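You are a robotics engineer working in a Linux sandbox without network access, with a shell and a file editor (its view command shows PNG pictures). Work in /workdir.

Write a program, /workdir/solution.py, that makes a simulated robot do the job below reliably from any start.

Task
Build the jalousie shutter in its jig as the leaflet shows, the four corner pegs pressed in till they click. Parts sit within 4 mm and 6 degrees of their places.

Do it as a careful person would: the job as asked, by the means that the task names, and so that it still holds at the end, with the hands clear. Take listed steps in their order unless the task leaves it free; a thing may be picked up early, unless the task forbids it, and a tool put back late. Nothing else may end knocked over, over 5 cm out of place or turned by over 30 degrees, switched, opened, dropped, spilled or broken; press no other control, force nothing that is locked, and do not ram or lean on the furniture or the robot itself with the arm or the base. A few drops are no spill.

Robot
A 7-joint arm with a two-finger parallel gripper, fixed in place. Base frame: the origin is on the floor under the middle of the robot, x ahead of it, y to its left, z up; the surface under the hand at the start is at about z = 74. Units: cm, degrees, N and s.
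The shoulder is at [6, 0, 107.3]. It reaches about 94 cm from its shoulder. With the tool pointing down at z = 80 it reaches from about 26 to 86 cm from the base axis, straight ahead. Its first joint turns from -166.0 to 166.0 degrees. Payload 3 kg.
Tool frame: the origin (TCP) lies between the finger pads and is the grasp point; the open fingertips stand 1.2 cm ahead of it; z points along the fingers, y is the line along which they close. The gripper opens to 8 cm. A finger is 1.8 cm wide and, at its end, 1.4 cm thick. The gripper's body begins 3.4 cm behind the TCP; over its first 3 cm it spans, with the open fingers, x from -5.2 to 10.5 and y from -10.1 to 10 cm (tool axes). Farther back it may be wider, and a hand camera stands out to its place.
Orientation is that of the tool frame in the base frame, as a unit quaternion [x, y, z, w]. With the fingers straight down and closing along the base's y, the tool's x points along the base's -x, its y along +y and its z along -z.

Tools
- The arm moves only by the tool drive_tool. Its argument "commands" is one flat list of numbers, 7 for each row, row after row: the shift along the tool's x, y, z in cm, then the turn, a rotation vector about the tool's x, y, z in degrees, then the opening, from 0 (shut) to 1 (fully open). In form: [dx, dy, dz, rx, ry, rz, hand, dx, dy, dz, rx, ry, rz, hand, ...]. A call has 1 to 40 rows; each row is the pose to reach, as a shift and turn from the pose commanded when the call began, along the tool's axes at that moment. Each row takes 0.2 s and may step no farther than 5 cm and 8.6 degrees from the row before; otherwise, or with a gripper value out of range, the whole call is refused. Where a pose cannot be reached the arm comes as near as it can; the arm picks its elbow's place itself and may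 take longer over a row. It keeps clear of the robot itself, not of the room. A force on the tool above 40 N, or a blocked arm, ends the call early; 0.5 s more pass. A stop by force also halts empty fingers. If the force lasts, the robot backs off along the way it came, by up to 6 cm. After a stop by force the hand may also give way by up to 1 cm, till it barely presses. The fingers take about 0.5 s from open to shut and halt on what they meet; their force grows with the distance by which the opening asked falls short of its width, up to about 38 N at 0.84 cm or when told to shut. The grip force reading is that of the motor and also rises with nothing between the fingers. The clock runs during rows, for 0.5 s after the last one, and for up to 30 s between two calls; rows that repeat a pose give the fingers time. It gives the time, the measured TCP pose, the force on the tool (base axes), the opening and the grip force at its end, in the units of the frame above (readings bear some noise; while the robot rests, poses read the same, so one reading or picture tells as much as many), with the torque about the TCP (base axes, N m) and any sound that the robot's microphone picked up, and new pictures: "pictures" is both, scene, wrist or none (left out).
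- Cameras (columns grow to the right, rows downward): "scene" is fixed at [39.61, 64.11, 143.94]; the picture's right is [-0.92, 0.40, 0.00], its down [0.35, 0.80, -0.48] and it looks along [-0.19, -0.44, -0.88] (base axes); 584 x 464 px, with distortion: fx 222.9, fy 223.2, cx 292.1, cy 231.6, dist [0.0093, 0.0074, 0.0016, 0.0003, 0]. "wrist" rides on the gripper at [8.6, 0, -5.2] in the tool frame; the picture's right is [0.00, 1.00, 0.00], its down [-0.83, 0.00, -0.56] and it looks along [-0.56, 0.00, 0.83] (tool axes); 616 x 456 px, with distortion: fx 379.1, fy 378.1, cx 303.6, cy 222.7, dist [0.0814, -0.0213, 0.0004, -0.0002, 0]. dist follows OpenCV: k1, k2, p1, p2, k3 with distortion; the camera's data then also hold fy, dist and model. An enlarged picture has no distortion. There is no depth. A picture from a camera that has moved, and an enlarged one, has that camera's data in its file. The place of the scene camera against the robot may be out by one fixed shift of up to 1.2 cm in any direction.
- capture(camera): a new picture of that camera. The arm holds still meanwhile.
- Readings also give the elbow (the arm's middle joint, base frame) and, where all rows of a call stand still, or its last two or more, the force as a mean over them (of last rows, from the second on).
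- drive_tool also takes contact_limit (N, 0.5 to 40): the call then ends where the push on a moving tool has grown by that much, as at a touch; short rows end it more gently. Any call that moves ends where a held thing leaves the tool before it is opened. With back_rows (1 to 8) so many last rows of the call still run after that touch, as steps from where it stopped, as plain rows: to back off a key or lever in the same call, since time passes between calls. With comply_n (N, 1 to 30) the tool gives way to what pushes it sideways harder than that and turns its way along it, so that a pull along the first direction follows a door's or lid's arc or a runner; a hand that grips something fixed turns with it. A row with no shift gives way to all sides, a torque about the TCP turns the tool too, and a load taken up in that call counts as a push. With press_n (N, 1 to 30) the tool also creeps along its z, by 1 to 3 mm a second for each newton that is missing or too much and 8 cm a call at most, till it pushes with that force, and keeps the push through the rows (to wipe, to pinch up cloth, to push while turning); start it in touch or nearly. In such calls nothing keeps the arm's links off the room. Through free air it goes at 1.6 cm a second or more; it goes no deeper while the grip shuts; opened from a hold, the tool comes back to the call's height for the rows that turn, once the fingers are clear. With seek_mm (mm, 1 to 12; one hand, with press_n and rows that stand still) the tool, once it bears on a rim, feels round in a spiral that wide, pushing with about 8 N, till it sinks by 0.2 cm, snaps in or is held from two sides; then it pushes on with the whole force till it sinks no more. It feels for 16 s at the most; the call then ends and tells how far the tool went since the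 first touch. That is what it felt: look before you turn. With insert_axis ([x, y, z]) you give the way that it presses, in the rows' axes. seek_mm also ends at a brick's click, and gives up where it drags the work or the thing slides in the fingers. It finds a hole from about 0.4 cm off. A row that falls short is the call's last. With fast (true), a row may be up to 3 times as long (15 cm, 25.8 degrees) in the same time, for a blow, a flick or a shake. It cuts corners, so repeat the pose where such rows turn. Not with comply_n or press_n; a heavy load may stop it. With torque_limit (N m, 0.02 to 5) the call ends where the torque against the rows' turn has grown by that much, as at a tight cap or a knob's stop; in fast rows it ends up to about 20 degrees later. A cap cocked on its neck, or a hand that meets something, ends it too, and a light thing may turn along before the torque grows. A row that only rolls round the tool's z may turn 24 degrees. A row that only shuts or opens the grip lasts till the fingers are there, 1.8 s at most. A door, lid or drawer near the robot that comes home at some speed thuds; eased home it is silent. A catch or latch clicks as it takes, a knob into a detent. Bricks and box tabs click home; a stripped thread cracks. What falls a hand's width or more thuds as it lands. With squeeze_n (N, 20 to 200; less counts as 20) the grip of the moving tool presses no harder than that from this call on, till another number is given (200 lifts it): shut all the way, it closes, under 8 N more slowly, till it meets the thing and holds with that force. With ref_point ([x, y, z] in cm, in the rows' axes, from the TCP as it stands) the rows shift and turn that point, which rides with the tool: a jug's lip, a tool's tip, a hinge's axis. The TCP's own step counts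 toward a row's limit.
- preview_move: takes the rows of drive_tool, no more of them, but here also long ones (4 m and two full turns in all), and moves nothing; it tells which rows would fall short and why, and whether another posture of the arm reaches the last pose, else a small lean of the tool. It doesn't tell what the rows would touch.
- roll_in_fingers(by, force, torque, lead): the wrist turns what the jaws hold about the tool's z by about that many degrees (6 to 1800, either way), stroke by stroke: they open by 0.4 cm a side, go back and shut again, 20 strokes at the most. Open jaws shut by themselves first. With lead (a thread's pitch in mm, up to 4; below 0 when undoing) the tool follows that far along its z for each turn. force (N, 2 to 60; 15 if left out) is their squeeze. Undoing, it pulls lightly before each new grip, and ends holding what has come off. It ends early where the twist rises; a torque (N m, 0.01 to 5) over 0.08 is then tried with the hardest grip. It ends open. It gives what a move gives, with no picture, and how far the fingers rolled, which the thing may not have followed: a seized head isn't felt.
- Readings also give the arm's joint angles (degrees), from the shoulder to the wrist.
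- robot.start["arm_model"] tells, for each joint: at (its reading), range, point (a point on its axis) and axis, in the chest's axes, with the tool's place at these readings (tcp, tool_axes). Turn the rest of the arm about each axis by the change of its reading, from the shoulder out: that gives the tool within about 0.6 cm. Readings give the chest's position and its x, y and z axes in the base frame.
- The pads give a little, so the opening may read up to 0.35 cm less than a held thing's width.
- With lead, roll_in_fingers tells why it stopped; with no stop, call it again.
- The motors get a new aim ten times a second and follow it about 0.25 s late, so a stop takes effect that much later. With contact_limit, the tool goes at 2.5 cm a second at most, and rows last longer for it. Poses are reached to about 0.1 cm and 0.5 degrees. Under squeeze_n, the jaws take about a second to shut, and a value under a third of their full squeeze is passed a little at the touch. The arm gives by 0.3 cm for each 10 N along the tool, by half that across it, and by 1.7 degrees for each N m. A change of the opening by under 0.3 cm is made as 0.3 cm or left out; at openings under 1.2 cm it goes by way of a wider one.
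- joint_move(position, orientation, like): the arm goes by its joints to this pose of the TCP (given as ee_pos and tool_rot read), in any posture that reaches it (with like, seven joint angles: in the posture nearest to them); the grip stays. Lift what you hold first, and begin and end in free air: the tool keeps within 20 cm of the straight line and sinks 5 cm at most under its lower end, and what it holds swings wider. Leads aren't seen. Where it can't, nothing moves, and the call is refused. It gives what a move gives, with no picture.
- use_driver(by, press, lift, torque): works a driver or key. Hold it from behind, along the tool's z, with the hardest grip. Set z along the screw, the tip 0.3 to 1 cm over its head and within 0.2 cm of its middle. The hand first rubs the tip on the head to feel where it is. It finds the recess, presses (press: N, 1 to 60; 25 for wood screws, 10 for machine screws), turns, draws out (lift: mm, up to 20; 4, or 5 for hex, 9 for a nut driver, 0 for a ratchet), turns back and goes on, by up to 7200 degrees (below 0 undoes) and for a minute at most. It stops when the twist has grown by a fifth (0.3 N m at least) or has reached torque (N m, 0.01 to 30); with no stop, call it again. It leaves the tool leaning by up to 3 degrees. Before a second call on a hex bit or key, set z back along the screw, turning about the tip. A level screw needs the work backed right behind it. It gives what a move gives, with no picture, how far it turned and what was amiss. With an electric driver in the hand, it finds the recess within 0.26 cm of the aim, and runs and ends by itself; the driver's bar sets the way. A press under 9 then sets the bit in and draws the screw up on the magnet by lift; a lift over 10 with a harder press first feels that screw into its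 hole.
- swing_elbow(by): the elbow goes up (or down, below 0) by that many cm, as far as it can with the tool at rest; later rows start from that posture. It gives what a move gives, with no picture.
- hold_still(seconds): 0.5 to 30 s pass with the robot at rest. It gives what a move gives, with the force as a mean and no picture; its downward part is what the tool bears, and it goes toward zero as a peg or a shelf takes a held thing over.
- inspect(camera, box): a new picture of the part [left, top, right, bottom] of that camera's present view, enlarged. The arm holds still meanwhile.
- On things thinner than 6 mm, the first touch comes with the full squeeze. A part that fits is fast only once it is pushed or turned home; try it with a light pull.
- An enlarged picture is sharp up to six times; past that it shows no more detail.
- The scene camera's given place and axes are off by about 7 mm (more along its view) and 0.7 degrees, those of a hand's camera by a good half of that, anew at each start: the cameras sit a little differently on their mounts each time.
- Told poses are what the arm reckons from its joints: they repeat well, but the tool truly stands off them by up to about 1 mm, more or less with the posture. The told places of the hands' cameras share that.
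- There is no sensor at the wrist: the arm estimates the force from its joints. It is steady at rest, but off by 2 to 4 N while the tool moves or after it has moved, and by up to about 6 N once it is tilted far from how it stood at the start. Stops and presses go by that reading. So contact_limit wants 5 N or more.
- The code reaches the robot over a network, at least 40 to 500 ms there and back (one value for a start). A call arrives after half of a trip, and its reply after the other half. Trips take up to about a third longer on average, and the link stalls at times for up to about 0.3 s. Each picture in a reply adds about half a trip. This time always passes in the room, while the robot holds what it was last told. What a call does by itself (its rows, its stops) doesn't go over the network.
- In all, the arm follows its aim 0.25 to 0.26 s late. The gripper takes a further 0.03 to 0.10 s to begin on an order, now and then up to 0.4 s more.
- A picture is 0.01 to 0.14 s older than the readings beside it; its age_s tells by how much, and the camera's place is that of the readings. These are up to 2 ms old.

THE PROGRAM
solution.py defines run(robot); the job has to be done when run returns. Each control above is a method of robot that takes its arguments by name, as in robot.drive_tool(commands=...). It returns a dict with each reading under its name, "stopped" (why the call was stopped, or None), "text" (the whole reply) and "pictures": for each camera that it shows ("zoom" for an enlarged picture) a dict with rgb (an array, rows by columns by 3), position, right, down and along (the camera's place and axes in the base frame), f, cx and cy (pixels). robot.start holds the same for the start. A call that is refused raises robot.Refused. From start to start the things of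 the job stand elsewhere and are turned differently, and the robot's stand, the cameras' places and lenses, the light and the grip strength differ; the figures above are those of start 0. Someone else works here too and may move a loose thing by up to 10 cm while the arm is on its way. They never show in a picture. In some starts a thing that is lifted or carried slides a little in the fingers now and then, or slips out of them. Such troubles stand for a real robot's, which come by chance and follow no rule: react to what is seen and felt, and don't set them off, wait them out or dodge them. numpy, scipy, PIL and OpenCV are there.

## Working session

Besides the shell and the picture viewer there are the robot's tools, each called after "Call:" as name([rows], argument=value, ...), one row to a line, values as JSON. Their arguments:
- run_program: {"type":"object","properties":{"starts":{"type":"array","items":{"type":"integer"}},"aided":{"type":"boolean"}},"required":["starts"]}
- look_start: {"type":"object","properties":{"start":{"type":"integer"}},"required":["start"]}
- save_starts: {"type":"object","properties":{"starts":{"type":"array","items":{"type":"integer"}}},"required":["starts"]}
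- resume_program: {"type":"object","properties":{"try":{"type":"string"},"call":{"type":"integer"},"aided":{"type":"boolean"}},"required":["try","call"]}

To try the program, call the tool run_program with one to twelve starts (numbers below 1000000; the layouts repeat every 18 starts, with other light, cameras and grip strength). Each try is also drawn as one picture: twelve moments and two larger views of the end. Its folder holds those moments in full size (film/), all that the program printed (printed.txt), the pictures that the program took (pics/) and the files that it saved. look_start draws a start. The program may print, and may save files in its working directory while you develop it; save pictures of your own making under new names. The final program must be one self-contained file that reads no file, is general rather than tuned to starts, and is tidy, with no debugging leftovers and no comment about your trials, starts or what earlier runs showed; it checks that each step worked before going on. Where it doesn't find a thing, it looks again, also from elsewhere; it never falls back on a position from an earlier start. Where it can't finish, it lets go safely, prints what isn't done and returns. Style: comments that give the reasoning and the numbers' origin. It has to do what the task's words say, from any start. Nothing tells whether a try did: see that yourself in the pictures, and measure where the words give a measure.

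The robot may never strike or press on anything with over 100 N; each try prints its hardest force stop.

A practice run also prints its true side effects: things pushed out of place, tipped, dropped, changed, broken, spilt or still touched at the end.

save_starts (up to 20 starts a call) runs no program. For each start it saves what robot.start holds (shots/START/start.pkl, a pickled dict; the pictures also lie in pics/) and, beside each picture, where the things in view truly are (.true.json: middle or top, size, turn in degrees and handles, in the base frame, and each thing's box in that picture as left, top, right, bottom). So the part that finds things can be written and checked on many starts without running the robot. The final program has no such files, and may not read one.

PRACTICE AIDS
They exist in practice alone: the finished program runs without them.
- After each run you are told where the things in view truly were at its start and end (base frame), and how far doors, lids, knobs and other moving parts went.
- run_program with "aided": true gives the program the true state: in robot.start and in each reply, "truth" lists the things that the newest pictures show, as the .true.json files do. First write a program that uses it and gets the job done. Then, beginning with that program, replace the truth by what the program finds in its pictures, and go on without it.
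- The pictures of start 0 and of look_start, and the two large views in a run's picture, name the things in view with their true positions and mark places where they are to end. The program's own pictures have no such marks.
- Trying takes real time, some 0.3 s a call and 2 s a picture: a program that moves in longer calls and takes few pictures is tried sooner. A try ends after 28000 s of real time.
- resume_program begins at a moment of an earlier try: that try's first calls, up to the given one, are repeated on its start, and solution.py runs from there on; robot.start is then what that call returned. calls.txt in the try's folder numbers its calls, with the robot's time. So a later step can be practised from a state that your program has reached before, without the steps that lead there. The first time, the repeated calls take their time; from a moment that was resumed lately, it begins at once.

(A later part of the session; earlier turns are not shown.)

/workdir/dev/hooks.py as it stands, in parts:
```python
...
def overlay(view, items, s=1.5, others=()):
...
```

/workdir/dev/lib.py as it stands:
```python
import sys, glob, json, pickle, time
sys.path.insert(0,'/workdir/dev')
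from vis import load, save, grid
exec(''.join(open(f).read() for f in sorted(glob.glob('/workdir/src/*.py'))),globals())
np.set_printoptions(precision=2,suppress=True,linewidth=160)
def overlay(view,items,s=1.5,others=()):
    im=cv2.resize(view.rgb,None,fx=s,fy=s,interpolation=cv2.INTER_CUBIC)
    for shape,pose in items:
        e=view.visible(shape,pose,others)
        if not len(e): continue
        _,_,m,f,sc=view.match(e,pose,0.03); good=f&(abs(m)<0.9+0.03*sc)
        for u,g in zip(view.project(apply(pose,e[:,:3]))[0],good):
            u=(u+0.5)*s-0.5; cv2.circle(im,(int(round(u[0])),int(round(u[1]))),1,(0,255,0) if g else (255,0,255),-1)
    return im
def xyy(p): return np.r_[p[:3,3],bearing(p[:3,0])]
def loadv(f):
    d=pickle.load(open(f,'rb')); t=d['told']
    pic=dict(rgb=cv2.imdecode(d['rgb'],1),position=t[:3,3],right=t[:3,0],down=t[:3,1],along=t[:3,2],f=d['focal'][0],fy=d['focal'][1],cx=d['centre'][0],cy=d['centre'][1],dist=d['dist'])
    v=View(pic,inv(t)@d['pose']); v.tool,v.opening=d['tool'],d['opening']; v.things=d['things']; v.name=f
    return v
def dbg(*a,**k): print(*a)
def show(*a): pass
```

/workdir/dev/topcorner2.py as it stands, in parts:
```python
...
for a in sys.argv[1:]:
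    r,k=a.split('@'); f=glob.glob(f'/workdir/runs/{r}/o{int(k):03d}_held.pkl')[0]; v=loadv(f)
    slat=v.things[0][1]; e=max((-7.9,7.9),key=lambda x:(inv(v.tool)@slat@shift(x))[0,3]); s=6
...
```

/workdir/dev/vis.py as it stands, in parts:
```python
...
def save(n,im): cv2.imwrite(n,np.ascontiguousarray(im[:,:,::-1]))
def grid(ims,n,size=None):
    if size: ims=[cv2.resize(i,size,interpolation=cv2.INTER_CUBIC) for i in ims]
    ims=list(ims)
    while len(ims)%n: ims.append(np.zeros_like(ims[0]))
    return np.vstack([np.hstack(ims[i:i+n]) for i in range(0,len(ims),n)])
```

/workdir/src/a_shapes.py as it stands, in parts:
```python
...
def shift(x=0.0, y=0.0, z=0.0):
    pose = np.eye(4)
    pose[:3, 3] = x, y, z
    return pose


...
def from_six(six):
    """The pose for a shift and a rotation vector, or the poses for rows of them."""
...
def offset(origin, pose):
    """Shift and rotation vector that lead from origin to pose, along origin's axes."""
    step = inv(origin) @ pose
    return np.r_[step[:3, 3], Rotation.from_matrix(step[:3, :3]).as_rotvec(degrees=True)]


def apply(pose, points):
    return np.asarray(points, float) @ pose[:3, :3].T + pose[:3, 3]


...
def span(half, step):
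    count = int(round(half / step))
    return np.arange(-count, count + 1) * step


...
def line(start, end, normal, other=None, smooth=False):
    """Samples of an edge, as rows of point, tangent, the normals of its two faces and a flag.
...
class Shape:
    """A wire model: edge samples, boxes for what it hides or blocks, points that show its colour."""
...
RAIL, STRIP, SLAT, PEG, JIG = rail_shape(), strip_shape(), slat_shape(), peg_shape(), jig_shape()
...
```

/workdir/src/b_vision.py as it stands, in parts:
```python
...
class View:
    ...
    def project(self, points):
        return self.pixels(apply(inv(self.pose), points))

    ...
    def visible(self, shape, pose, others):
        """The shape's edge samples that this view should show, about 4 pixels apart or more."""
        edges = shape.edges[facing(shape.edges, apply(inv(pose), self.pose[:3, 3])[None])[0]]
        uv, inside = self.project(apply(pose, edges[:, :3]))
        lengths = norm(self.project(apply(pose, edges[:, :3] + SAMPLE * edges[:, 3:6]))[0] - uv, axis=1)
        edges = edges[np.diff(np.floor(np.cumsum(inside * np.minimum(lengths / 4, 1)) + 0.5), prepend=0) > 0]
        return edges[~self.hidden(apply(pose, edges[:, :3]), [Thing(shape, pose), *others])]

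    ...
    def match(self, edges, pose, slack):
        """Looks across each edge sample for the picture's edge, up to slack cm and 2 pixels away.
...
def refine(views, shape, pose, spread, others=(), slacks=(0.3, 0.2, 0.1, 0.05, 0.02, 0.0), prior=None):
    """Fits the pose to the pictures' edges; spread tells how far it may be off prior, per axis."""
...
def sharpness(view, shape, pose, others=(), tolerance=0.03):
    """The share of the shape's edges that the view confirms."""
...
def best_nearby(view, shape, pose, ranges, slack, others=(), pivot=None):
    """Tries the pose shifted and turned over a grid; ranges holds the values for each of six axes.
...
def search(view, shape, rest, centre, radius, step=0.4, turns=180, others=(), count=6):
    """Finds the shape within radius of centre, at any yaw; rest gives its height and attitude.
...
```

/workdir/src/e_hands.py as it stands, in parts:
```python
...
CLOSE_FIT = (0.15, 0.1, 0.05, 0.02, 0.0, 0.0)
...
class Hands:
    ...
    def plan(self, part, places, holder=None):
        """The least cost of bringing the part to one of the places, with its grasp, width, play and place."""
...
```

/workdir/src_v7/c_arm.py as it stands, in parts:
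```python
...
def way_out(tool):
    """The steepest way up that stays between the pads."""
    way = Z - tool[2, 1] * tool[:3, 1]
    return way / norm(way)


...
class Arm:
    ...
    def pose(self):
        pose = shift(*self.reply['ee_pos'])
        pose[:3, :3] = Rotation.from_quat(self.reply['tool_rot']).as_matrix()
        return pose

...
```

View /workdir/v/a.png

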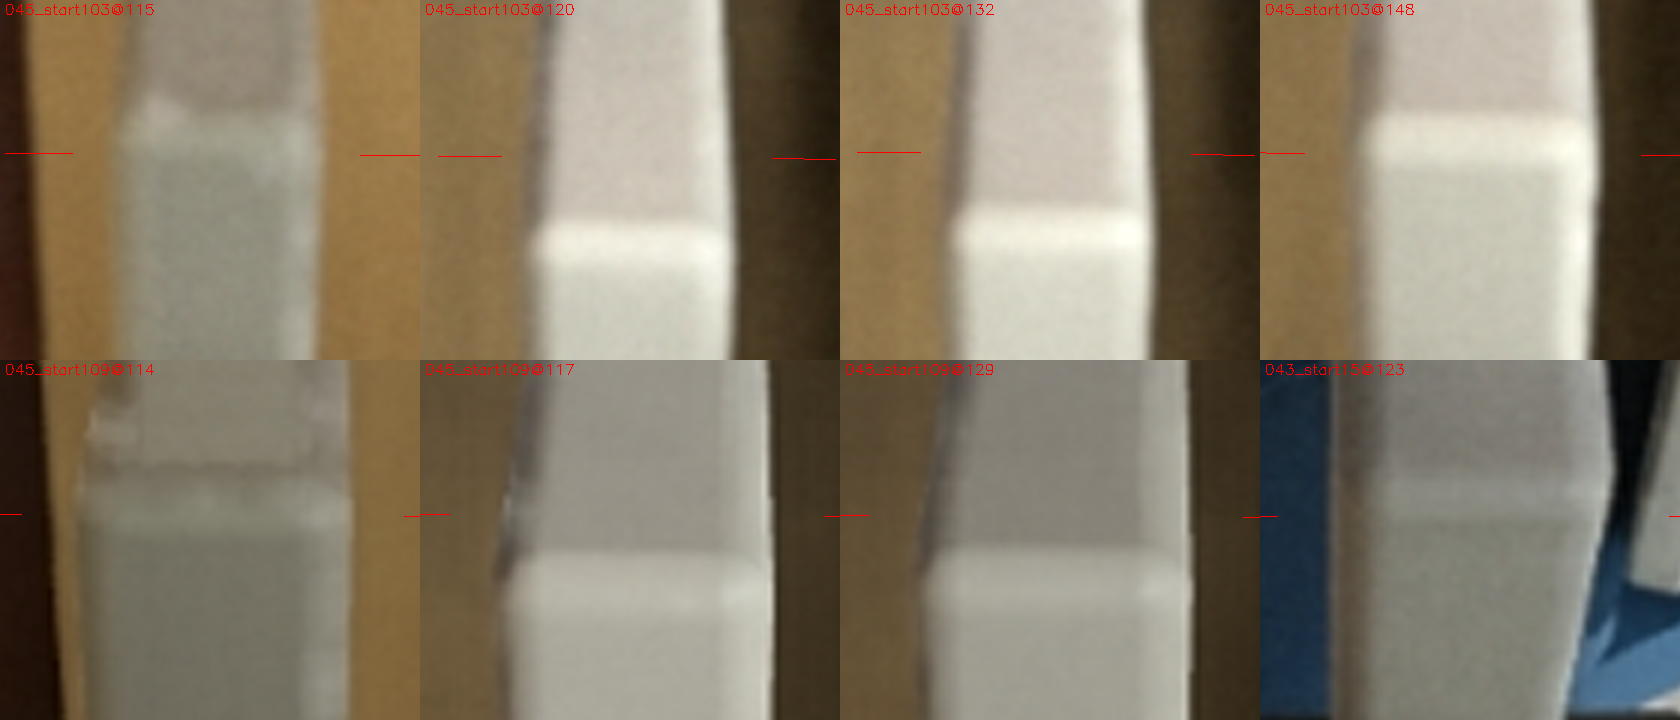

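```bash
cd /workdir/dev && cat > slatfit.py <<'E'
from lib import *
import re
def dbg(*a,**k): pass
def seqs(pattern):
    for d in sorted(glob.glob('/workdir/runs/'+pattern)):
        log=open(d+'/log.txt').read().split('\n'); cur=None
        for i,l in enumerate(log):
            if l.startswith('plan '):
                if cur and cur['pics']: yield cur
                cur=dict(d=d,pics=[],plan=l) if l.startswith('plan slat') else None
            if cur is not None and l.startswith('tight') and 'first' not in cur:
                cur['first']=np.array(re.search(r'\[(.*)\]',l).group(1).split(),float); cur['slid0']=False
            m=re.search(r'\[ (o\d+_held) \]',l)
            if m and cur is not None: cur['pics'].append(d+'/'+m.group(1)+'.pkl')
        if cur and cur['pics']: yield cur
def bands(c=0.1):
    rows=[]
    for e,u in itertools.product((-1,1),(-1,1)):
        bev=(e*X+u*Z)/2**.5
        rows.append(line((e*7.9,-.2,u*(1.9-c)),(e*7.9,.2,u*(1.9-c)),e*X,bev))
        rows.append(line((e*(7.9-c),-.2,u*1.9),(e*(7.9-c),.2,u*1.9),bev,u*Z))
    return np.vstack(rows)
if __name__=='__main__':
    B=Shape('b','white',SLAT.boxes,bands(),SLAT.core)
    n=0
    for s in seqs('04[45]_*'):
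        n+=1
        if n%3: continue
        for f in s['pics'][:3:2]:
            v=loadv(f); pose=v.things[0][1]
            e=v.visible(B,pose,())
            if not len(e): print(f[14:],'none'); continue
            _,_,m,fo,sc=v.match(e,pose,0.03)
            out=[]
            for key in sorted({(round(abs(r[0]),2),round(r[2],2)) for r in e}):
                g=(abs(abs(e[:,0])-key[0])<.01)&(abs(e[:,2]-key[1])<.01)
                out.append(f'{key}: {fo[g].sum()}/{g.sum()} {np.median(m[g&fo]) if (g&fo).any() else np.nan:5.1f}')
            print(f[14:-9],apply(inv(pose),v.pose[:3,3]),'  '.join(out))
E
python3 slatfit.py | sed 's/np.float64//g'
```

```text
044_start15/o082 [-10.86  -0.31   6.58] ((7.8), (1.9)): 0/4   nan  ((7.9), (-1.8)): 3/4   0.8  ((7.9), (1.8)): 4/4   3.1
044_start15/o085 [-10.87  -0.31   6.58] ((7.8), (1.9)): 1/4   4.0  ((7.9), (-1.8)): 4/4   1.0  ((7.9), (1.8)): 4/4   2.3
044_start15/o109 [-10.87  -0.33   6.55] ((7.8), (1.9)): 2/4   3.9  ((7.9), (-1.8)): 4/4   2.8  ((7.9), (1.8)): 4/4   2.7
044_start15/o112 [-10.87  -0.32   6.56] ((7.8), (1.9)): 3/4   3.8  ((7.9), (-1.8)): 4/4   1.1  ((7.9), (1.8)): 4/4   2.7
044_start15/o136 [-14.03  -0.31   4.16] ((7.8), (1.9)): 1/4  -3.3  ((7.9), (-1.8)): 4/4   2.1  ((7.9), (1.8)): 3/4   2.4
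044_start15/o139 [-14.02  -0.34   4.18] ((7.8), (1.9)): 3/4   3.0  ((7.9), (-1.8)): 4/4   1.6  ((7.9), (1.8)): 4/4   0.6
044_start17/o071 [-10.68  -0.29   6.26] ((7.8), (1.9)): 0/4   nan  ((7.9), (-1.8)): 4/4   1.0  ((7.9), (1.8)): 4/4   2.2
044_start17/o074 [-10.68  -0.29   6.28] ((7.8), (1.9)): 0/4   nan  ((7.9), (-1.8)): 4/4   0.5  ((7.9), (1.8)): 4/4   2.8
044_start17/o100 [-12.11  -0.29   6.86] ((7.8), (1.9)): 0/4   nan  ((7.9), (-1.8)): 4/4   1.1  ((7.9), (1.8)): 2/4   3.6
044_start17/o103 [-12.07  -0.29   7.  ] ((7.8), (1.9)): 0/4   nan  ((7.9), (-1.8)): 4/4   1.0  ((7.9), (1.8)): 0/4   nan
044_start17/o127 [-14.88  -0.31   3.27] ((7.8), (-1.9)): 4/4   1.6  ((7.8), (1.9)): 0/4   nan  ((7.9), (-1.8)): 4/4   2.6  ((7.9), (1.8)): 1/4   1.3
044_start17/o130 [-14.88  -0.32   3.3 ] ((7.8), (-1.9)): 4/4   1.7  ((7.8), (1.9)): 1/4  -3.3  ((7.9), (-1.8)): 4/4   2.5  ((7.9), (1.8)): 0/4   nan
044_start18/o064 [-10.19   0.33   6.75] ((7.8), (1.9)): 4/4   2.0  ((7.9), (-1.8)): 4/4   0.9  ((7.9), (1.8)): 4/4   1.5
044_start18/o067 [-10.16   0.26   6.79] ((7.8), (1.9)): 3/4   3.0  ((7.9), (-1.8)): 4/4   0.8  ((7.9), (1.8)): 4/4   0.5
044_start18/o091 [-10.18   0.29   6.72] ((7.8), (1.9)): 4/4   3.0  ((7.9), (-1.8)): 4/4   0.3  ((7.9), (1.8)): 4/4   2.1
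044_start18/o094 [-10.13   0.29   6.88] ((7.8), (1.9)): 4/4  -1.6  ((7.9), (-1.8)): 4/4  -0.4  ((7.9), (1.8)): 4/4  -2.5
044_start18/o118 [-10.84   0.3    5.75] ((7.8), (1.9)): 0/4   nan  ((7.9), (-1.8)): 4/4   1.6  ((7.9), (1.8)): 3/4   1.3
044_start18/o121 [-10.84   0.28   5.77] ((7.8), (1.9)): 0/4   nan  ((7.9), (-1.8)): 4/4   1.3  ((7.9), (1.8)): 4/4   2.1
044_start20/o081 [-10.92  -0.05   6.71] ((7.8), (1.9)): 4/4   2.4  ((7.9), (-1.8)): 4/4  -1.2  ((7.9), (1.8)): 4/4   1.3
044_start20/o084 [-10.9   -0.08   6.84] ((7.8), (1.9)): 4/4  -1.0  ((7.9), (-1.8)): 4/4  -0.7  ((7.9), (1.8)): 4/4  -2.0
044_start20/o108 [-10.93  -0.05   6.71] ((7.8), (1.9)): 0/4   nan  ((7.9), (-1.8)): 4/4   0.6  ((7.9), (1.8)): 1/4   1.0
044_start20/o111 [-10.89  -0.09   6.88] ((7.8), (1.9)): 4/4  -0.3  ((7.9), (-1.8)): 4/4  -0.1  ((7.9), (1.8)): 4/4  -1.7
044_start20/o135 [-10.89  -0.04   6.8 ] ((7.8), (1.9)): 0/4   nan  ((7.9), (-1.8)): 4/4   1.0  ((7.9), (1.8)): 4/4   3.1
044_start20/o138 [-10.86  -0.07   6.94] ((7.8), (1.9)): 4/4   0.0  ((7.9), (-1.8)): 4/4   0.8  ((7.9), (1.8)): 4/4  -0.8
044_start22/o080 [-10.57   0.15   6.1 ] ((7.8), (1.9)): 4/4   2.8  ((7.9), (-1.8)): 4/4   0.6  ((7.9), (1.8)): 4/4   0.7
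044_start22/o083 [-10.57   0.14   6.12] ((7.8), (1.9)): 4/4   3.4  ((7.9), (-1.8)): 4/4  -0.3  ((7.9), (1.8)): 4/4   2.2
044_start22/o107 [-10.57   0.15   6.08] ((7.8), (1.9)): 4/4   3.6  ((7.9), (-1.8)): 4/4   0.6  ((7.9), (1.8)): 4/4   3.4
044_start22/o110 [-10.55   0.14   6.19] ((7.8), (1.9)): 0/4   nan  ((7.9), (-1.8)): 4/4   1.0  ((7.9), (1.8)): 0/4   nan
044_start22/o140 [-10.55   0.14   6.17] ((7.8), (1.9)): 0/4   nan  ((7.9), (-1.8)): 4/4   1.4  ((7.9), (1.8)): 3/4   3.9
044_start22/o143 [-10.51   0.13   6.3 ] ((7.8), (1.9)): 3/4   0.5  ((7.9), (-1.8)): 4/4   0.9  ((7.9), (1.8)): 4/4  -1.1
044_start30/o060 [-10.53   0.13   6.35] ((7.8), (1.9)): 2/4   2.1  ((7.9), (-1.8)): 4/4   0.3  ((7.9), (1.8)): 4/4  -0.8
044_start30/o063 [-10.52   0.13   6.36] ((7.8), (1.9)): 1/4   3.4  ((7.9), (-1.8)): 4/4   0.1  ((7.9), (1.8)): 4/4   2.9
044_start30/o087 [-10.49   0.13   6.45] ((7.8), (1.9)): 0/4   nan  ((7.9), (-1.8)): 4/4   1.1  ((7.9), (1.8)): 4/4   1.5
044_start30/o090 [-10.48   0.13   6.48] ((7.8), (1.9)): 4/4   2.9  ((7.9), (-1.8)): 4/4   1.0  ((7.9), (1.8)): 4/4   2.3
044_start30/o114 [-10.49   0.13   6.45] ((7.8), (1.9)): 0/4   nan  ((7.9), (-1.8)): 4/4   1.1  ((7.9), (1.8)): 2/4   2.0
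044_start30/o117 [-10.48   0.12   6.47] ((7.8), (1.9)): 4/4   2.6  ((7.9), (-1.8)): 4/4   1.0  ((7.9), (1.8)): 4/4   1.8
045_start102/o060 [-10.13   0.4    6.5 ] ((7.8), (1.9)): 0/4   nan  ((7.9), (-1.8)): 4/4   0.0  ((7.9), (1.8)): 3/4   2.9
045_start102/o063 [-10.12   0.34   6.54] ((7.8), (1.9)): 2/4   3.5  ((7.9), (-1.8)): 4/4   0.4  ((7.9), (1.8)): 4/4   2.2
045_start102/o087 [-10.11   0.43   6.54] ((7.8), (1.9)): 4/4   1.8  ((7.9), (-1.8)): 4/4   1.7  ((7.9), (1.8)): 4/4  -1.1
045_start102/o090 [-10.1    0.34   6.49] ((7.8), (1.9)): 1/4   3.7  ((7.9), (-1.8)): 4/4   1.1  ((7.9), (1.8)): 4/4   1.8
045_start102/o114 [-10.13   0.4    6.51] ((7.8), (1.9)): 3/4   4.2  ((7.9), (-1.8)): 4/4   0.8  ((7.9), (1.8)): 4/4  -0.1
045_start102/o117 [-10.11   0.35   6.56] ((7.8), (1.9)): 1/4   3.3  ((7.9), (-1.8)): 4/4   0.6  ((7.9), (1.8)): 4/4   2.3
045_start103/o061 [-10.76   0.01   6.66] ((7.8), (1.9)): 4/4   3.0  ((7.9), (-1.8)): 4/4   0.7  ((7.9), (1.8)): 4/4   1.6
045_start103/o064 [-10.77   0.01   6.67] ((7.8), (1.9)): 2/4   2.9  ((7.9), (-1.8)): 4/4   0.8  ((7.9), (1.8)): 4/4   1.7
045_start103/o088 [-10.77   0.03   6.54] ((7.8), (1.9)): 0/4   nan  ((7.9), (-1.8)): 4/4   1.0  ((7.9), (1.8)): 3/4   1.1
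045_start103/o091 [-10.74   0.01   6.76] ((7.8), (1.9)): 4/4  -0.7  ((7.9), (-1.8)): 4/4   0.5  ((7.9), (1.8)): 4/4  -2.4
045_start103/o115 [-11.74   0.04   6.71] ((7.8), (1.9)): 1/4   0.6  ((7.9), (-1.8)): 4/4   1.4  ((7.9), (1.8)): 4/4   3.0
045_start103/o118 [-11.43   0.     7.36] ((7.8), (1.9)): 0/4   nan  ((7.9), (-1.8)): 4/4   1.1  ((7.9), (1.8)): 0/4   nan
045_start104/o051 [-10.67   0.03   6.7 ] ((7.8), (1.9)): 0/4   nan  ((7.9), (-1.8)): 4/4   0.9  ((7.9), (1.8)): 3/4   1.8
045_start104/o054 [-10.6   -0.01   6.97] ((7.8), (1.9)): 2/4  -2.6  ((7.9), (-1.8)): 4/4  -0.1  ((7.9), (1.8)): 4/4  -3.6
045_start104/o078 [-10.65   0.     6.74] ((7.8), (1.9)): 0/4   nan  ((7.9), (-1.8)): 4/4   1.0  ((7.9), (1.8)): 4/4   3.5
045_start104/o081 [-10.63  -0.01   6.88] ((7.8), (1.9)): 2/4   0.0  ((7.9), (-1.8)): 4/4   0.5  ((7.9), (1.8)): 4/4  -1.5
045_start104/o105 [-11.02   0.02   6.18] ((7.8), (1.9)): 0/4   nan  ((7.9), (-1.8)): 4/4   1.2  ((7.9), (1.8)): 4/4   2.0
045_start104/o108 [-10.98  -0.01   6.34] ((7.8), (1.9)): 1/4   0.5  ((7.9), (-1.8)): 4/4   0.9  ((7.9), (1.8)): 4/4  -0.9
045_start106/o051 [-10.68   0.04   5.43] ((7.8), (1.9)): 4/4   0.5  ((7.9), (-1.8)): 4/4   1.9  ((7.9), (1.8)): 0/4   nan
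045_start106/o054 [-10.69   0.04   5.4 ] ((7.8), (1.9)): 4/4   1.1  ((7.9), (-1.8)): 4/4   1.6  ((7.9), (1.8)): 0/4   nan
045_start106/o078 [-10.21   0.03   5.85] ((7.8), (1.9)): 3/4   3.6  ((7.9), (-1.8)): 4/4  -1.2  ((7.9), (1.8)): 3/4   2.2
045_start106/o081 [-10.2    0.02   5.86] ((7.8), (1.9)): 0/4   nan  ((7.9), (-1.8)): 4/4   0.7  ((7.9), (1.8)): 4/4  -0.5
045_start106/o105 [-10.19   0.04   5.89] ((7.8), (1.9)): 0/4   nan  ((7.9), (-1.8)): 4/4   0.6  ((7.9), (1.8)): 4/4  -0.5
045_start106/o108 [-10.18   0.03   5.88] ((7.8), (1.9)): 0/4   nan  ((7.9), (-1.8)): 4/4   0.8  ((7.9), (1.8)): 4/4   3.2
045_start109/o051 [-10.15   0.18   5.9 ] ((7.8), (1.9)): 0/4   nan  ((7.9), (-1.8)): 4/4   0.5  ((7.9), (1.8)): 4/4  -1.5
045_start109/o054 [-10.12   0.18   5.98] ((7.8), (1.9)): 4/4   0.5  ((7.9), (-1.8)): 4/4   0.0  ((7.9), (1.8)): 4/4   0.5
045_start109/o078 [-10.13   0.17   5.98] ((7.8), (1.9)): 3/4   1.3  ((7.9), (-1.8)): 4/4   0.8  ((7.9), (1.8)): 4/4   2.5
045_start109/o081 [-10.13   0.18   6.34] ((7.8), (1.9)): 0/4   nan  ((7.9), (-1.8)): 4/4   0.7  ((7.9), (1.8)): 0/4   nan
045_start109/o105 [-10.13   0.19   5.99] ((7.8), (1.9)): 4/4   3.2  ((7.9), (-1.8)): 4/4   0.8  ((7.9), (1.8)): 4/4   3.4
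045_start109/o108 [-10.12   0.18   6.  ] ((7.8), (1.9)): 0/4   nan  ((7.9), (-1.8)): 4/4   0.6  ((7.9), (1.8)): 4/4   0.9
045_start114/o042 [-10.95   0.02   6.51] ((7.8), (1.9)): 0/4   nan  ((7.9), (-1.8)): 4/4   0.6  ((7.9), (1.8)): 4/4  -3.5
045_start114/o045 [-10.93   0.01   6.6 ] ((7.8), (1.9)): 4/4   1.4  ((7.9), (-1.8)): 4/4   0.8  ((7.9), (1.8)): 4/4   1.4
045_start114/o069 [-10.94   0.03   6.52] ((7.8), (1.9)): 0/4   nan  ((7.9), (-1.8)): 4/4   1.1  ((7.9), (1.8)): 4/4  -3.0
045_start114/o072 [-10.89   0.     6.73] ((7.8), (1.9)): 3/4  -1.5  ((7.9), (-1.8)): 4/4   0.8  ((7.9), (1.8)): 4/4  -2.4
045_start114/o096 [-10.98   0.01   6.46] ((7.8), (1.9)): 0/4   nan  ((7.9), (-1.8)): 4/4   0.4  ((7.9), (1.8)): 4/4   3.8
045_start114/o099 [-10.95   0.     6.57] ((7.8), (1.9)): 3/4   2.4  ((7.9), (-1.8)): 4/4  -0.9  ((7.9), (1.8)): 4/4  -0.3
```

```bash
cd /workdir/dev && cat > slatprof.py <<'E'
from slatfit import *
import vis
cols=[]
S=[s for p in sys.argv[1:] for s in seqs(p)]
for s in S:
    for f in s['pics'][:5]:
        v=loadv(f); pose=v.things[0][1]; e=max((-7.9,7.9),key=lambda x:(inv(v.tool)@pose@shift(x))[0,3])
        top,bot=v.project(apply(pose,[(e,0,1.9),(e,0,-1.9)]))[0]
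        if f==s['pics'][0]: r0=int(top[1])
        u=int(round(top[0]))
        im=v.smooth[max(0,r0-110):r0+30,u-3:u+4].mean(1,keepdims=True)
        if len(im)<140: im=np.vstack([np.zeros((140-len(im),1,3)),im])
        im=cv2.resize(np.clip((im-im.mean())*1.6+140,0,255).astype(np.uint8),(14,140*3),interpolation=cv2.INTER_NEAREST)
        for p in (top,bot):
            y=int((p[1]-(r0-110)+.5)*3); cv2.line(im,(0,y),(3,y),(255,0,0),1)
        cols.append(im)
    cols.append(np.zeros((420,6,3),np.uint8))
im=np.hstack(cols); W=1700
im=np.hstack([im,np.zeros((420,-im.shape[1]%W,3),np.uint8)])
vis.save('/workdir/v/a.png',np.vstack([im[:,k:k+W] for k in range(0,im.shape[1],W)]))
E
python3 slatprof.py 045_start103 045_start104 045_start109 045_start114 045_start102
```

```text
(no output)
```

View /workdir/v/a.png

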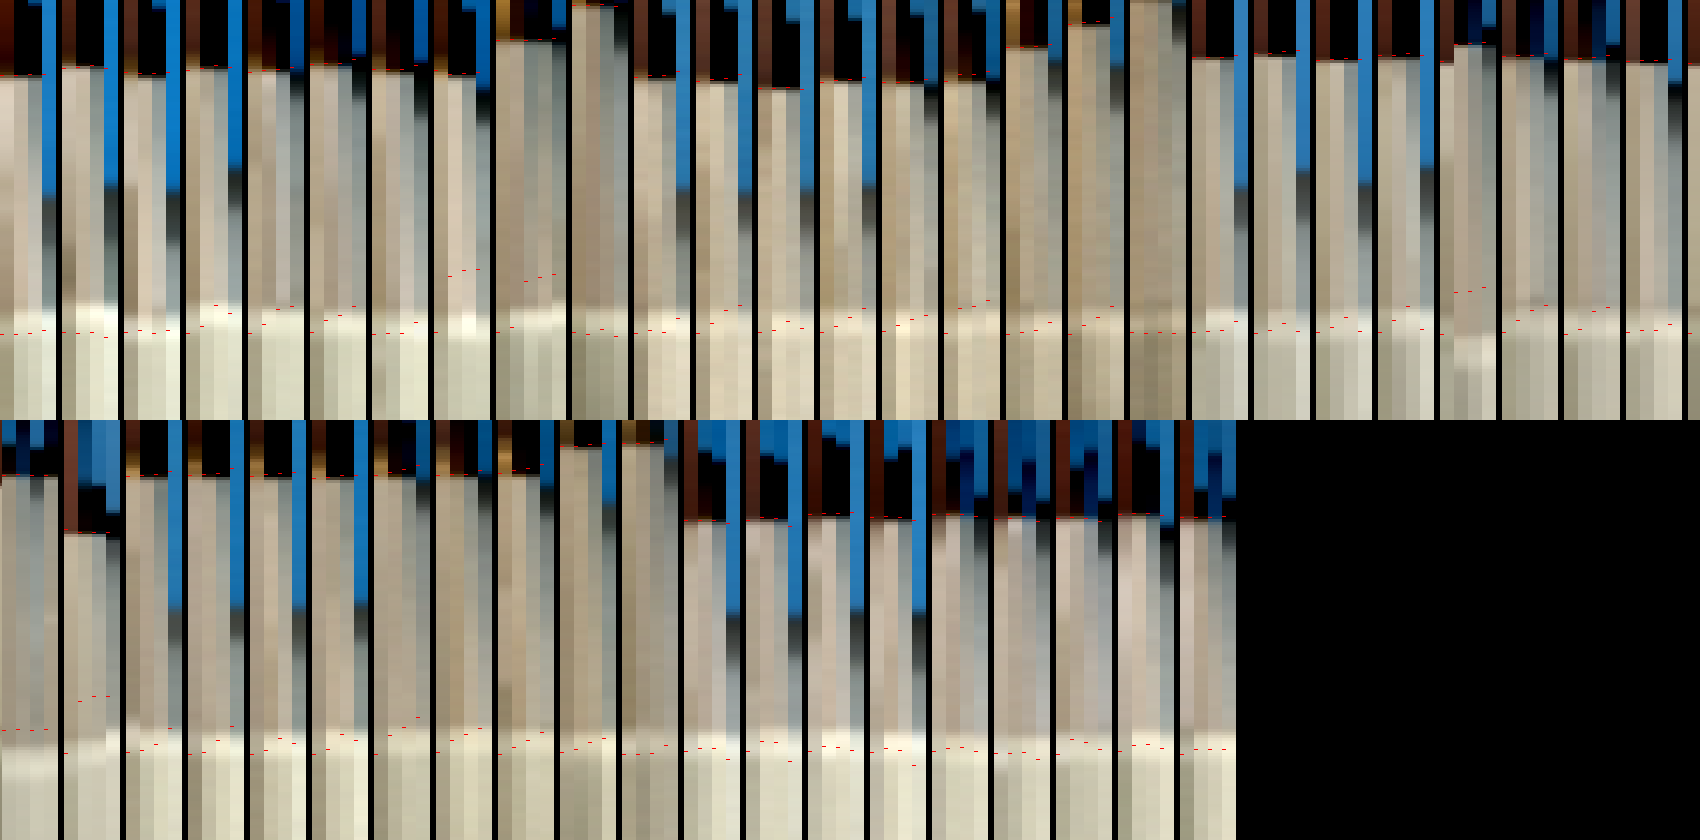

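```bash
cd /workdir/dev && cat > slatband.py <<'E'
from slatfit import *
from scipy.ndimage import map_coordinates
rows=[]
for s in seqs('04[345]_*'):
    v=loadv(s['pics'][0]); pose=v.things[0][1]@inv(from_six(s['first']))
    e=max((-1,1),key=lambda x:(inv(v.tool)@pose@shift(x))[0,3]); cam=apply(inv(pose),v.pose[:3,3])
    P=v.project(apply(pose,[(e*7.9,0,1.8),(e*7.8,0,1.9),(e*7.9,0,-1.8)]))[0]
    g=v.smooth.mean(2)
    def prof(p,t): return np.mean([map_coordinates(g,[p[1]+t,np.full(len(t),p[0]+d)],order=1) for d in range(-5,6)],0)
    t=np.arange(-16,16.1,.25); c=(P[0]+P[1])/2; y=prof(c,t); d=np.gradient(y,t)
    up=t[d.argmax()]; m=(t>up+3)&(t<up+13); lo=t[m][d[m].argmin()] if m.any() else np.nan
    t2=np.arange(-8,8.1,.25); d2=np.gradient(prof(P[2],t2),t2); b=t2[abs(d2).argmax()]
    # pixel sensitivities
    def sens(p): 
        q=v.project(apply(pose,[p,np.add(p,(e*.01,0,0)),np.add(p,(0,0,.01))]))[0][:,1]; return (q[1:]-q[0])/.01
    rows.append([c[1]+up-P[0,1],c[1]+lo-P[1,1],b,d.max(),d[m].min() if m.any() else np.nan,abs(cam[0]),cam[2],*sens((e*7.9,0,1.8)),*sens((e*7.9,0,-1.8)),int(s['d'].split('start')[1])])
R=np.array(rows); np.save('/tmp/band.npy',R)
for k in np.unique(R[:,-1]):
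    r=R[R[:,-1]==k]; print(int(k),len(r),np.nanmedian(r,0)[:-1], 'sd',np.nanstd(r[:,:3],0))
print(np.nanmedian(R,0)); print(np.percentile(R[:,3],[0,2,5,25,50]),np.nanpercentile(-R[:,4],[0,2,5,25,50]))
E
python3 slatband.py
```

```text
12 9 [ -2.13  -3.37  -1.25   6.96  -7.1   10.76   6.7  -58.09  33.92 -44.24  14.89] sd [4.47 3.86 1.91]
13 9 [ -0.12  -1.13  -1.     6.54  -4.75  10.6    6.42 -61.46  35.85 -45.88  15.04] sd [4.07 2.79 1.4 ]
14 9 [  0.72   0.03  -0.75   4.93  -6.22  10.43   6.58 -62.87  33.29 -46.48  14.03] sd [5.71 5.21 2.02]
15 19 [  0.59  -0.7   -2.     8.34  -2.56  10.86   6.68 -56.69  34.52 -43.26  15.15] sd [5.25 2.43 2.6 ]
16 9 [  1.16   0.34   0.5    5.15  -8.44  10.71   6.98 -57.09  30.88 -43.49  13.82] sd [4.21 4.05 1.54]
17 18 [  1.04  -0.43  -1.38   6.62  -3.16  10.65   6.35 -61.05  36.93 -45.57  15.39] sd [5.44 4.74 1.69]
18 9 [  2.46   1.29   0.5    4.18  -5.85  10.15   6.86 -65.08  28.95 -47.63  12.37] sd [3.07 3.84 1.47]
20 9 [  2.2    1.3    0.5    8.57  -7.95  10.89   6.85 -55.77  33.03 -42.69  14.76] sd [2.48 2.04 2.27]
22 9 [  1.84   0.79  -0.25   3.89  -3.09  10.54   6.22 -63.44  37.92 -47.06  15.5 ] sd [6.04 2.52 1.56]
30 9 [  0.12  -3.36  -1.25   5.68  -6.09  10.49   6.5  -62.55  34.45 -46.58  14.52] sd [3.54 2.44 1.83]
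102 9 [ -0.31  -0.95   0.     4.57  -5.1   10.1    6.62 -67.7   30.89 -49.15  12.82] sd [2.33 1.25 1.31]
103 10 [  2.32   0.56   0.38   6.28  -4.05  10.74   6.77 -58.02  33.12 -44.21  14.63] sd [3.01 2.33 1.07]
104 9 [ -0.01  -1.87  -0.75   4.82  -4.05  10.64   6.83 -58.73  31.97 -44.25  14.04] sd [2.82 2.34 1.2 ]
106 9 [  1.98   0.52   1.     6.25  -6.54  10.17   5.98 -70.8   38.35 -50.58  14.72] sd [4.44 3.37 1.66]
109 10 [  0.95  -0.83   0.12   4.89  -3.39  10.1    6.06 -71.61  37.05 -51.37  14.4 ] sd [2.99 2.78 1.07]
114 9 [  0.06  -0.56  -3.5    5.7   -4.22  10.92   6.62 -56.44  35.4  -43.12  15.49] sd [2.16 1.74 2.67]
[  0.95  -0.44  -0.75   5.68  -4.5   10.66   6.58 -58.73  34.54 -45.56  14.89  20.  ]
[0.35 1.39 2.44 4.13 5.68] [0.1  0.69 1.49 3.04 4.5 ]
```

```bash
cd /workdir/dev && cat > slatreplay.py <<'E'
from slatfit import *
import types
def held_shape(k,c=0.09):
    e=SLAT.edges[abs(SLAT.edges[:,4])<0.5]
    return Shape('slat','white',SLAT.boxes,np.vstack([e]+[bands(c)]*k),SLAT.core)
def replay(s,shape,tol,spread,verbose=False):
    v=loadv(s['pics'][0]); settled=inv(v.tool)@v.things[0][1]@inv(from_six(s['first'])); plan=last=settled; out=[]
    e=max((-1,1),key=lambda x:(plan@shift(x))[0,3])
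    for f in s['pics'][:3]:
        v=loadv(f); others=()
        L,S=v.tool@last,v.tool@settled
        pose=refine([v],shape,L,spread,others,CLOSE_FIT,S); score=sharpness(v,shape,pose,others,tol); slidf=0
        pads,up=v.tool.copy(),way_out(v.tool); pads[:3,0],pads[:3,2]=np.cross(pads[:3,1],up),up
        for along,swing,proof in ((0,0,.06),(.1,20,.08)):
            if score+proof<1:
                slides=(span(along,.1),[0],np.arange(-1.8,.65,.1),[0],span(swing,.5),[0])
                slid=best_nearby(v,shape,L,slides,.05,others,pads); slid=refine([v],shape,slid,spread,others,CLOSE_FIT)
                g=sharpness(v,shape,slid,others,tol)-score
                if g>proof: pose,score,settled=slid,score+g,inv(v.tool)@slid; slidf=1+(swing>0)
        last=inv(v.tool)@pose
        d=inv(plan)@last; o=offset(plan,last)
        old=inv(plan)@inv(v.tool)@v.things[0][1]
        out.append([apply(d,(-e*7.9,0,-1.9))[2]+1.9,apply(d,(e*7.9,0,-1.9))[2]+1.9,o[0]*e,score,slidf,apply(old,(-e*7.9,0,-1.9))[2]+1.9,apply(old,(e*7.9,0,-1.9))[2]+1.9])
    return np.array(out)
if __name__=='__main__':
    k,tol=int(sys.argv[1]),float(sys.argv[2]); spread=np.array(eval(sys.argv[3])); sh=held_shape(k); A=[]
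    for s in seqs(sys.argv[4] if len(sys.argv)>4 else '04[45]_*'):
        r=replay(s,sh,tol,spread); A.append(r[-1])
        if abs(r[:,:2]).max()>0.3 or r[:,4].any() or abs(r[:,5:]).max()>0.4 or r[:,3].min()<.7: print(s['pics'][0][14:-9],'hidden',r[:,0],'near',r[:,1],'x',r[:,2],'sc',r[:,3],r[:,4].astype(int),'old',r[-1,5:])
    A=np.array(A); print(len(A),'median',np.median(A,0),'mad',1.48*np.median(abs(A-np.median(A,0)),0))
E
(time python3 slatreplay.py 5 0.05 "(0.05,0.1,0.15,0.3,1.0,0.3)") 2>&1
```

```text
044_start17/o080 hidden [-0.07 -0.26 -0.21] near [ 0.01 -0.17 -0.14] x [0.03 0.06 0.08] sc [0.96 0.86 0.82] [0 1 0] old [-0.46 -0.28]
044_start17/o100 hidden [-0.07  0.07  0.05] near [-0.35 -0.38 -0.39] x [-0.06 -0.08 -0.09] sc [0.92 0.97 0.87] [1 0 0] old [ 0.05 -0.12]
044_start17/o109 hidden [-0.06 -0.01 -0.43] near [ 0.   -0.01  0.13] x [0.02 0.01 0.08] sc [0.94 1.   0.96] [0 0 2] old [-0.02  0.  ]
044_start18/o046 hidden [0.2  0.22 0.24] near [0.25 0.24 0.26] x [0.02 0.04 0.04] sc [0.98 0.99 1.  ] [1 0 0] old [0.11 0.28]
044_start20/o063 hidden [0.22 0.22 0.27] near [0.12 0.14 0.13] x [-0.02 -0.01 -0.02] sc [0.99 1.   1.  ] [1 0 0] old [0.05 0.19]
044_start22/o107 hidden [ 0.11  0.02 -2.1 ] near [0.07 0.04 0.99] x [ 0.01 -0.02  0.14] sc [1.   0.71 0.78] [0 0 2] old [-0.01  0.02]
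044_start22/o131 hidden [-1.68 -1.61 -1.67] near [0.43 0.42 0.41] x [-0.   -0.04 -0.08] sc [0.99 0.94 1.  ] [2 0 1] old [0.01 0.1 ]
044_start30/o051 hidden [-0.08 -0.03 -0.09] near [-0.06 -0.06 -0.09] x [0.03 0.04 0.03] sc [1.   0.92 0.92] [1 0 0] old [-0.03 -0.19]
044_start30/o105 hidden [-0.04 -0.03 -0.05] near [-0.08 -0.08 -0.1 ] x [0.02 0.03 0.02] sc [1.   0.99 1.  ] [1 0 0] old [-0.02 -0.15]
045_start103/o106 hidden [0.08 0.08 0.12] near [0.09 0.05 0.06] x [ 0.01 -0.02 -0.01] sc [0.92 0.97 1.  ] [0 0 0] old [ 0.53 -0.43]
045_start103/o115 hidden [0.03 0.   0.01] near [-0.03 -0.07 -0.06] x [0.01 0.01 0.01] sc [0.99 0.99 1.  ] [0 0 0] old [ 0.45 -0.39]
045_start106/o051 hidden [ 0.02 -0.23 -0.23] near [0.27 0.26 0.26] x [0.05 0.06 0.06] sc [1.   0.98 0.97] [1 0 0] old [-0.06  0.06]
045_start109/o078 hidden [ 0.07 -0.65 -0.65] near [0.02 0.16 0.16] x [-0.    0.07  0.07] sc [1.   1.   0.99] [0 2 0] old [-0.39 -0.29]
045_start109/o114 hidden [ 0.07 -0.04 -0.1 ] near [-0.   -0.08  0.16] x [-0.01  0.02  0.04] sc [0.99 0.9  0.99] [0 0 1] old [-0.01 -0.09]
045_start109/o142 hidden [-0.13 -0.05 -0.04] near [-0.19 -0.26 -0.25] x [-0.01 -0.01 -0.01] sc [0.96 0.94 0.96] [0 0 0] old [-0.   -0.87]
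110 median [0.02 0.01 0.01 0.98 0.   0.01 0.02] mad [0.08 0.05 0.02 0.02 0.   0.03 0.1 ]

real	0m31.371s
user	0m39.577s
sys	0m1.250s
```

```bash
cd /workdir/dev && cat > slatlook.py <<'E'
from slatreplay import *
import vis
ims=[]
for a in sys.argv[1:]:
    r,k=a.split('@'); k,n=k.split('+'); s=[s for s in seqs(r) if f'o{int(k):03d}' in s['pics'][0]][0]
    v=loadv(s['pics'][0]); plan=inv(v.tool)@v.things[0][1]@inv(from_six(s['first']))
    v=loadv(s['pics'][int(n)]); slat=v.tool@plan; e=max((-1,1),key=lambda x:(plan@shift(x))[0,3]); S=3
    raw=cv2.resize(v.rgb,None,fx=S,fy=S,interpolation=cv2.INTER_CUBIC)
    for x,z in ((7.85,1.85),(7.9,-1.8)):
        for y in (-.3,.3):
            p=(v.project(apply(slat,[(e*x,y*k,z) for k in (1.1,1.9)]))[0]+.5)*S-.5
            cv2.line(raw,tuple(p[0].astype(int)),tuple(p[1].astype(int)),(255,0,0),1)
    c=v.project(apply(slat,[(e*7.9,0,0)]))[0][0]; x,y=int(c[0]),int(np.clip(c[1]+10,80,376))
    im=raw[(y-80)*S:(y+80)*S,(x-35)*S:(x+35)*S].copy(); cv2.putText(im,a,(4,14),0,0.5,(255,255,0),1); ims.append(im)
vis.save('/workdir/v/a.png',vis.grid(ims,8))
E
python3 slatlook.py 044_start22@107+0 044_start22@107+1 044_start22@107+2 044_start22@131+0 044_start22@131+1 044_start17@109+2 044_start17@100+0 044_start17@80+1 044_start18@46+0 045_start106@51+0 045_start106@51+1 045_start109@114+0 045_start109@114+1 045_start109@114+2 045_start109@142+0 045_start109@142+1
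```

```text
(no output)
```

View /workdir/v/a.png

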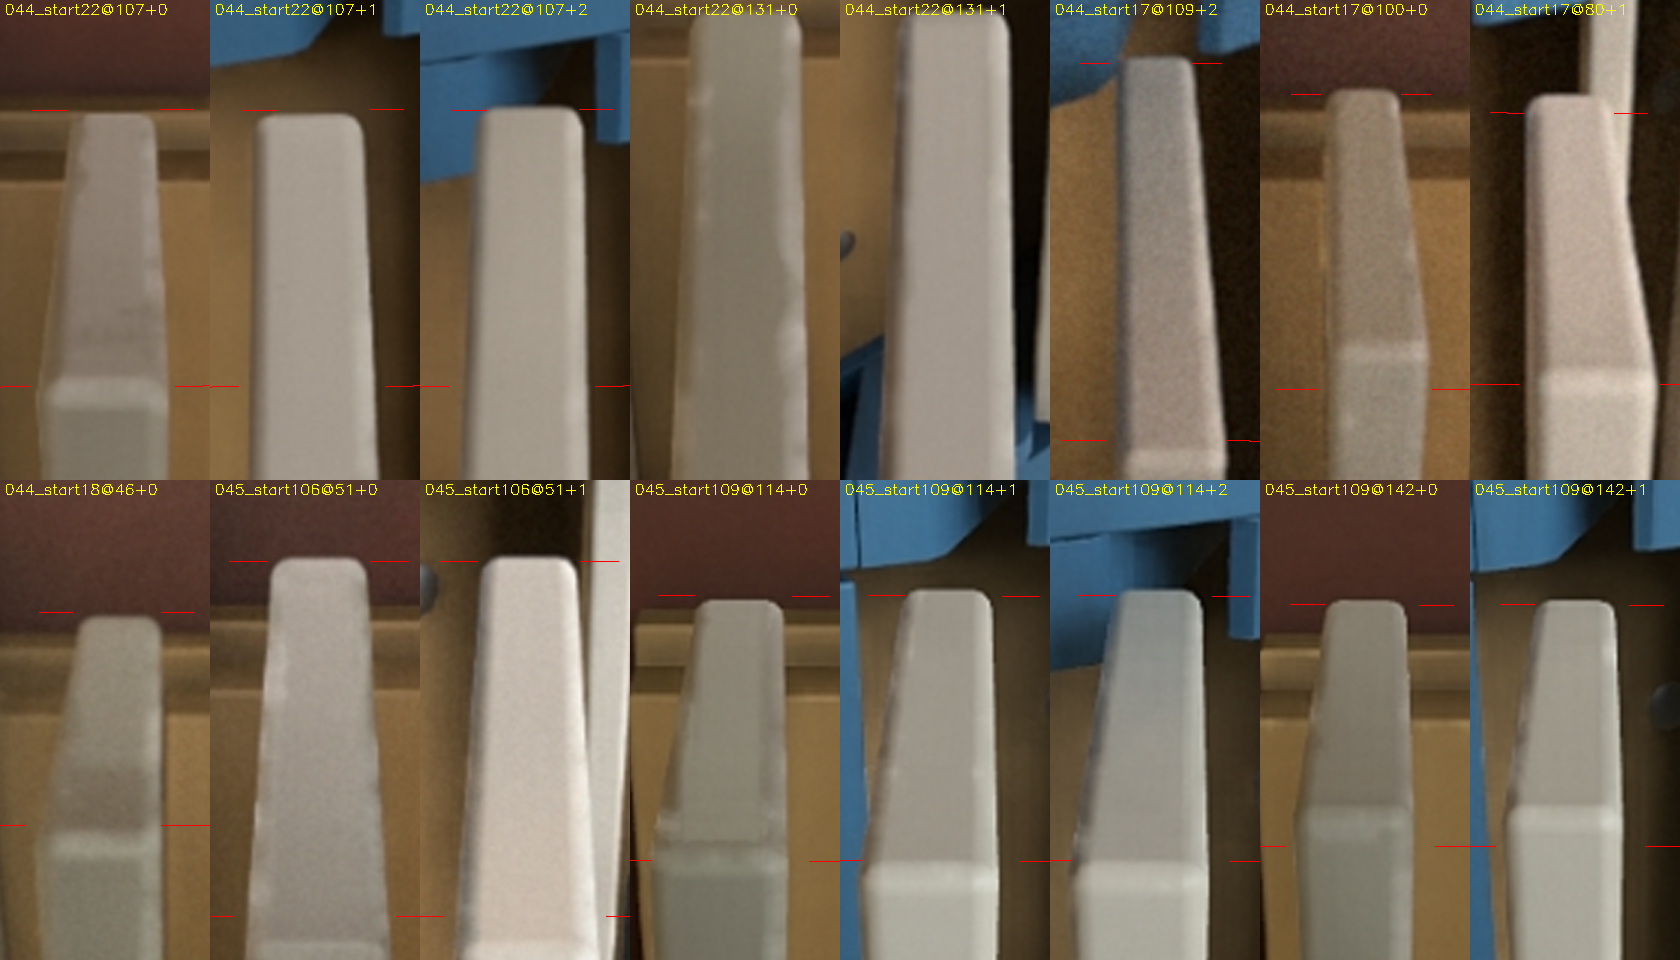

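```bash
cd /workdir/dev && cat > slatdbg.py <<'E'
from slatreplay import *
import vis
ims=[]; sh=held_shape(5); spread=np.array((0.05,0.1,0.15,0.3,1.0,0.3))
for a in sys.argv[1:]:
    r,k=a.split('@'); k,n=k.split('+'); s=[s for s in seqs(r) if f'o{int(k):03d}' in s['pics'][0]][0]
    print(s['plan'])
    v=loadv(s['pics'][0]); plan=inv(v.tool)@v.things[0][1]@inv(from_six(s['first']))
    v=loadv(s['pics'][int(n)]); L=v.tool@plan
    pads,up=v.tool.copy(),way_out(v.tool); pads[:3,0],pads[:3,2]=np.cross(pads[:3,1],up),up
    pose=refine([v],sh,L,spread,(),CLOSE_FIT)
    slides=(span(.1,.1),[0],np.arange(-1.8,.65,.1),[0],span(20,.5),[0])
    g=best_nearby(v,sh,pose,slides,.05,(),pads); slid=refine([v],sh,g,spread,(),CLOSE_FIT)
    for p in (pose,g,slid): print(offset(pads,p@inv(L)@pads),round(sharpness(v,sh,p,(),.05),2))
    ims+=[overlay(v,[(sh,p)],2)[:,420:820] for p in (pose,slid)]
vis.save('/workdir/v/a.png',vis.grid(ims,4))
E
python3 slatdbg.py 044_start22@107+1 044_start22@107+2; grep -n -A45 "o107_held" ../runs/044_start22/log.txt | cut -c1-200 | grep -v "^.*  t=" 
```

```text
plan slat 0.2 grasp [-2.    0.    1.25] lean (array([ 0., -0.,  0.]), np.float64(-0.0)) [np.float64(0.6), 0.2]
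[ 0.02 -0.01  0.03 -0.02  0.06 -0.02] 0.71
[ 0.02 -0.01  0.03 -0.02  0.06 -0.02] 0.71
[ 0.02 -0.02  0.03 -0.02  0.06 -0.09] 0.7
plan slat 0.2 grasp [-2.    0.    1.25] lean (array([ 0., -0.,  0.]), np.float64(-0.0)) [np.float64(0.6), 0.2]
[-0.01  0.03 -0.03  0.01  0.02  0.04] 0.67
[ 0.09  0.03 -0.12  0.02  9.02  0.04] 0.73
[ 0.1   0.02 -0.1   0.06  9.13  0.07] 0.73
414:  [ o107_held ]
416-tight [ 0.02 -0.01  0.04 -0.03  0.08 -0.01] 0.77
417-slid [-0.   -0.    0.16 -0.08  0.29  0.08] 0.77 0.79
418-slid [ 0.01 -0.    0.2  -0.09  1.84  0.07] 0.77 0.78
419-  [ o108_held ]
420-register [ 0.17  0.01 -0.03  0.04 -0.12  0.02]
421-  [ o109_hover ]
422-slat 3.35 28
424-tight [-0.    0.02  0.    0.03  0.11  0.01] 0.75
425-slid [ 0.01  0.01  0.02  0.01  0.16 -0.04] 0.75 0.75
426-slid [ 0.19  0.   -0.57  0.04 18.97 -0.05] 0.75 0.82
427-  [ o110_held ]
428-register [ 0.02 -0.    0.01  0.08  0.01  0.03]
429-  [ o111_hover ]
430-line up [-0.07  0.06  0.09  0.17 -0.01 -0.05]
432-tight [-0.   -0.02 -0.02 -0.01 -0.05 -0.07] 0.77
433-slid [-0.   -0.01 -0.1   0.04  0.08  0.  ] 0.77 0.79
434-slid [ 0.12 -0.01 -0.58  0.18 14.1  -0.02] 0.77 0.89
435-  [ o112_held ]
436-register [-0.01 -0.01  0.01  0.01 -0.01  0.01]
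437-  [ o113_hover ]
438-short [-0.38  0.15  0.72  0.71 -0.49  0.35] [-4.4, -0.8, 3.0] [-8.79  0.07  3.15  6.51 -0.65 -0.75]
440-tight [ 0.    0.01  0.    0.11 -0.06 -0.01] 0.91
441-slid [ 0.    0.   -0.    0.1  -0.06 -0.04] 0.91 0.91
442-slid [-0.    0.01 -0.01  0.14 -1.6  -0.08] 0.91 0.96
443-  [ o114_held ]
444-register [-0.03  0.05 -0.03  0.07  0.03  0.03]
445-  [ o115_hover ]
446-slat 3.35 28
448-tight [ 0.01 -0.    0.02  0.07  0.03  0.01] 0.93
449-slid [ 0.01 -0.    0.02  0.16 -0.01  0.01] 0.93 0.94
450-  [ o116_held ]
451-register [ 0.01 -0.02  0.02  0.02  0.06  0.07]
452-  [ o117_hover ]
453-line up [ 0.02 -0.02 -0.02  0.17  0.02 -0.06]
455-tight [ 0.01  0.02 -0.09  0.06 -0.37 -0.06] 0.89
456-slid [ 0.02  0.01 -0.25  0.13  0.18 -0.06] 0.89 0.91
457-slid [ -0.     0.01   0.5    0.04 -12.    -0.04] 0.89 0.86
458-  [ o118_held ]
459-register [ 0.   -0.   -0.01  0.   -0.    0.02]
```

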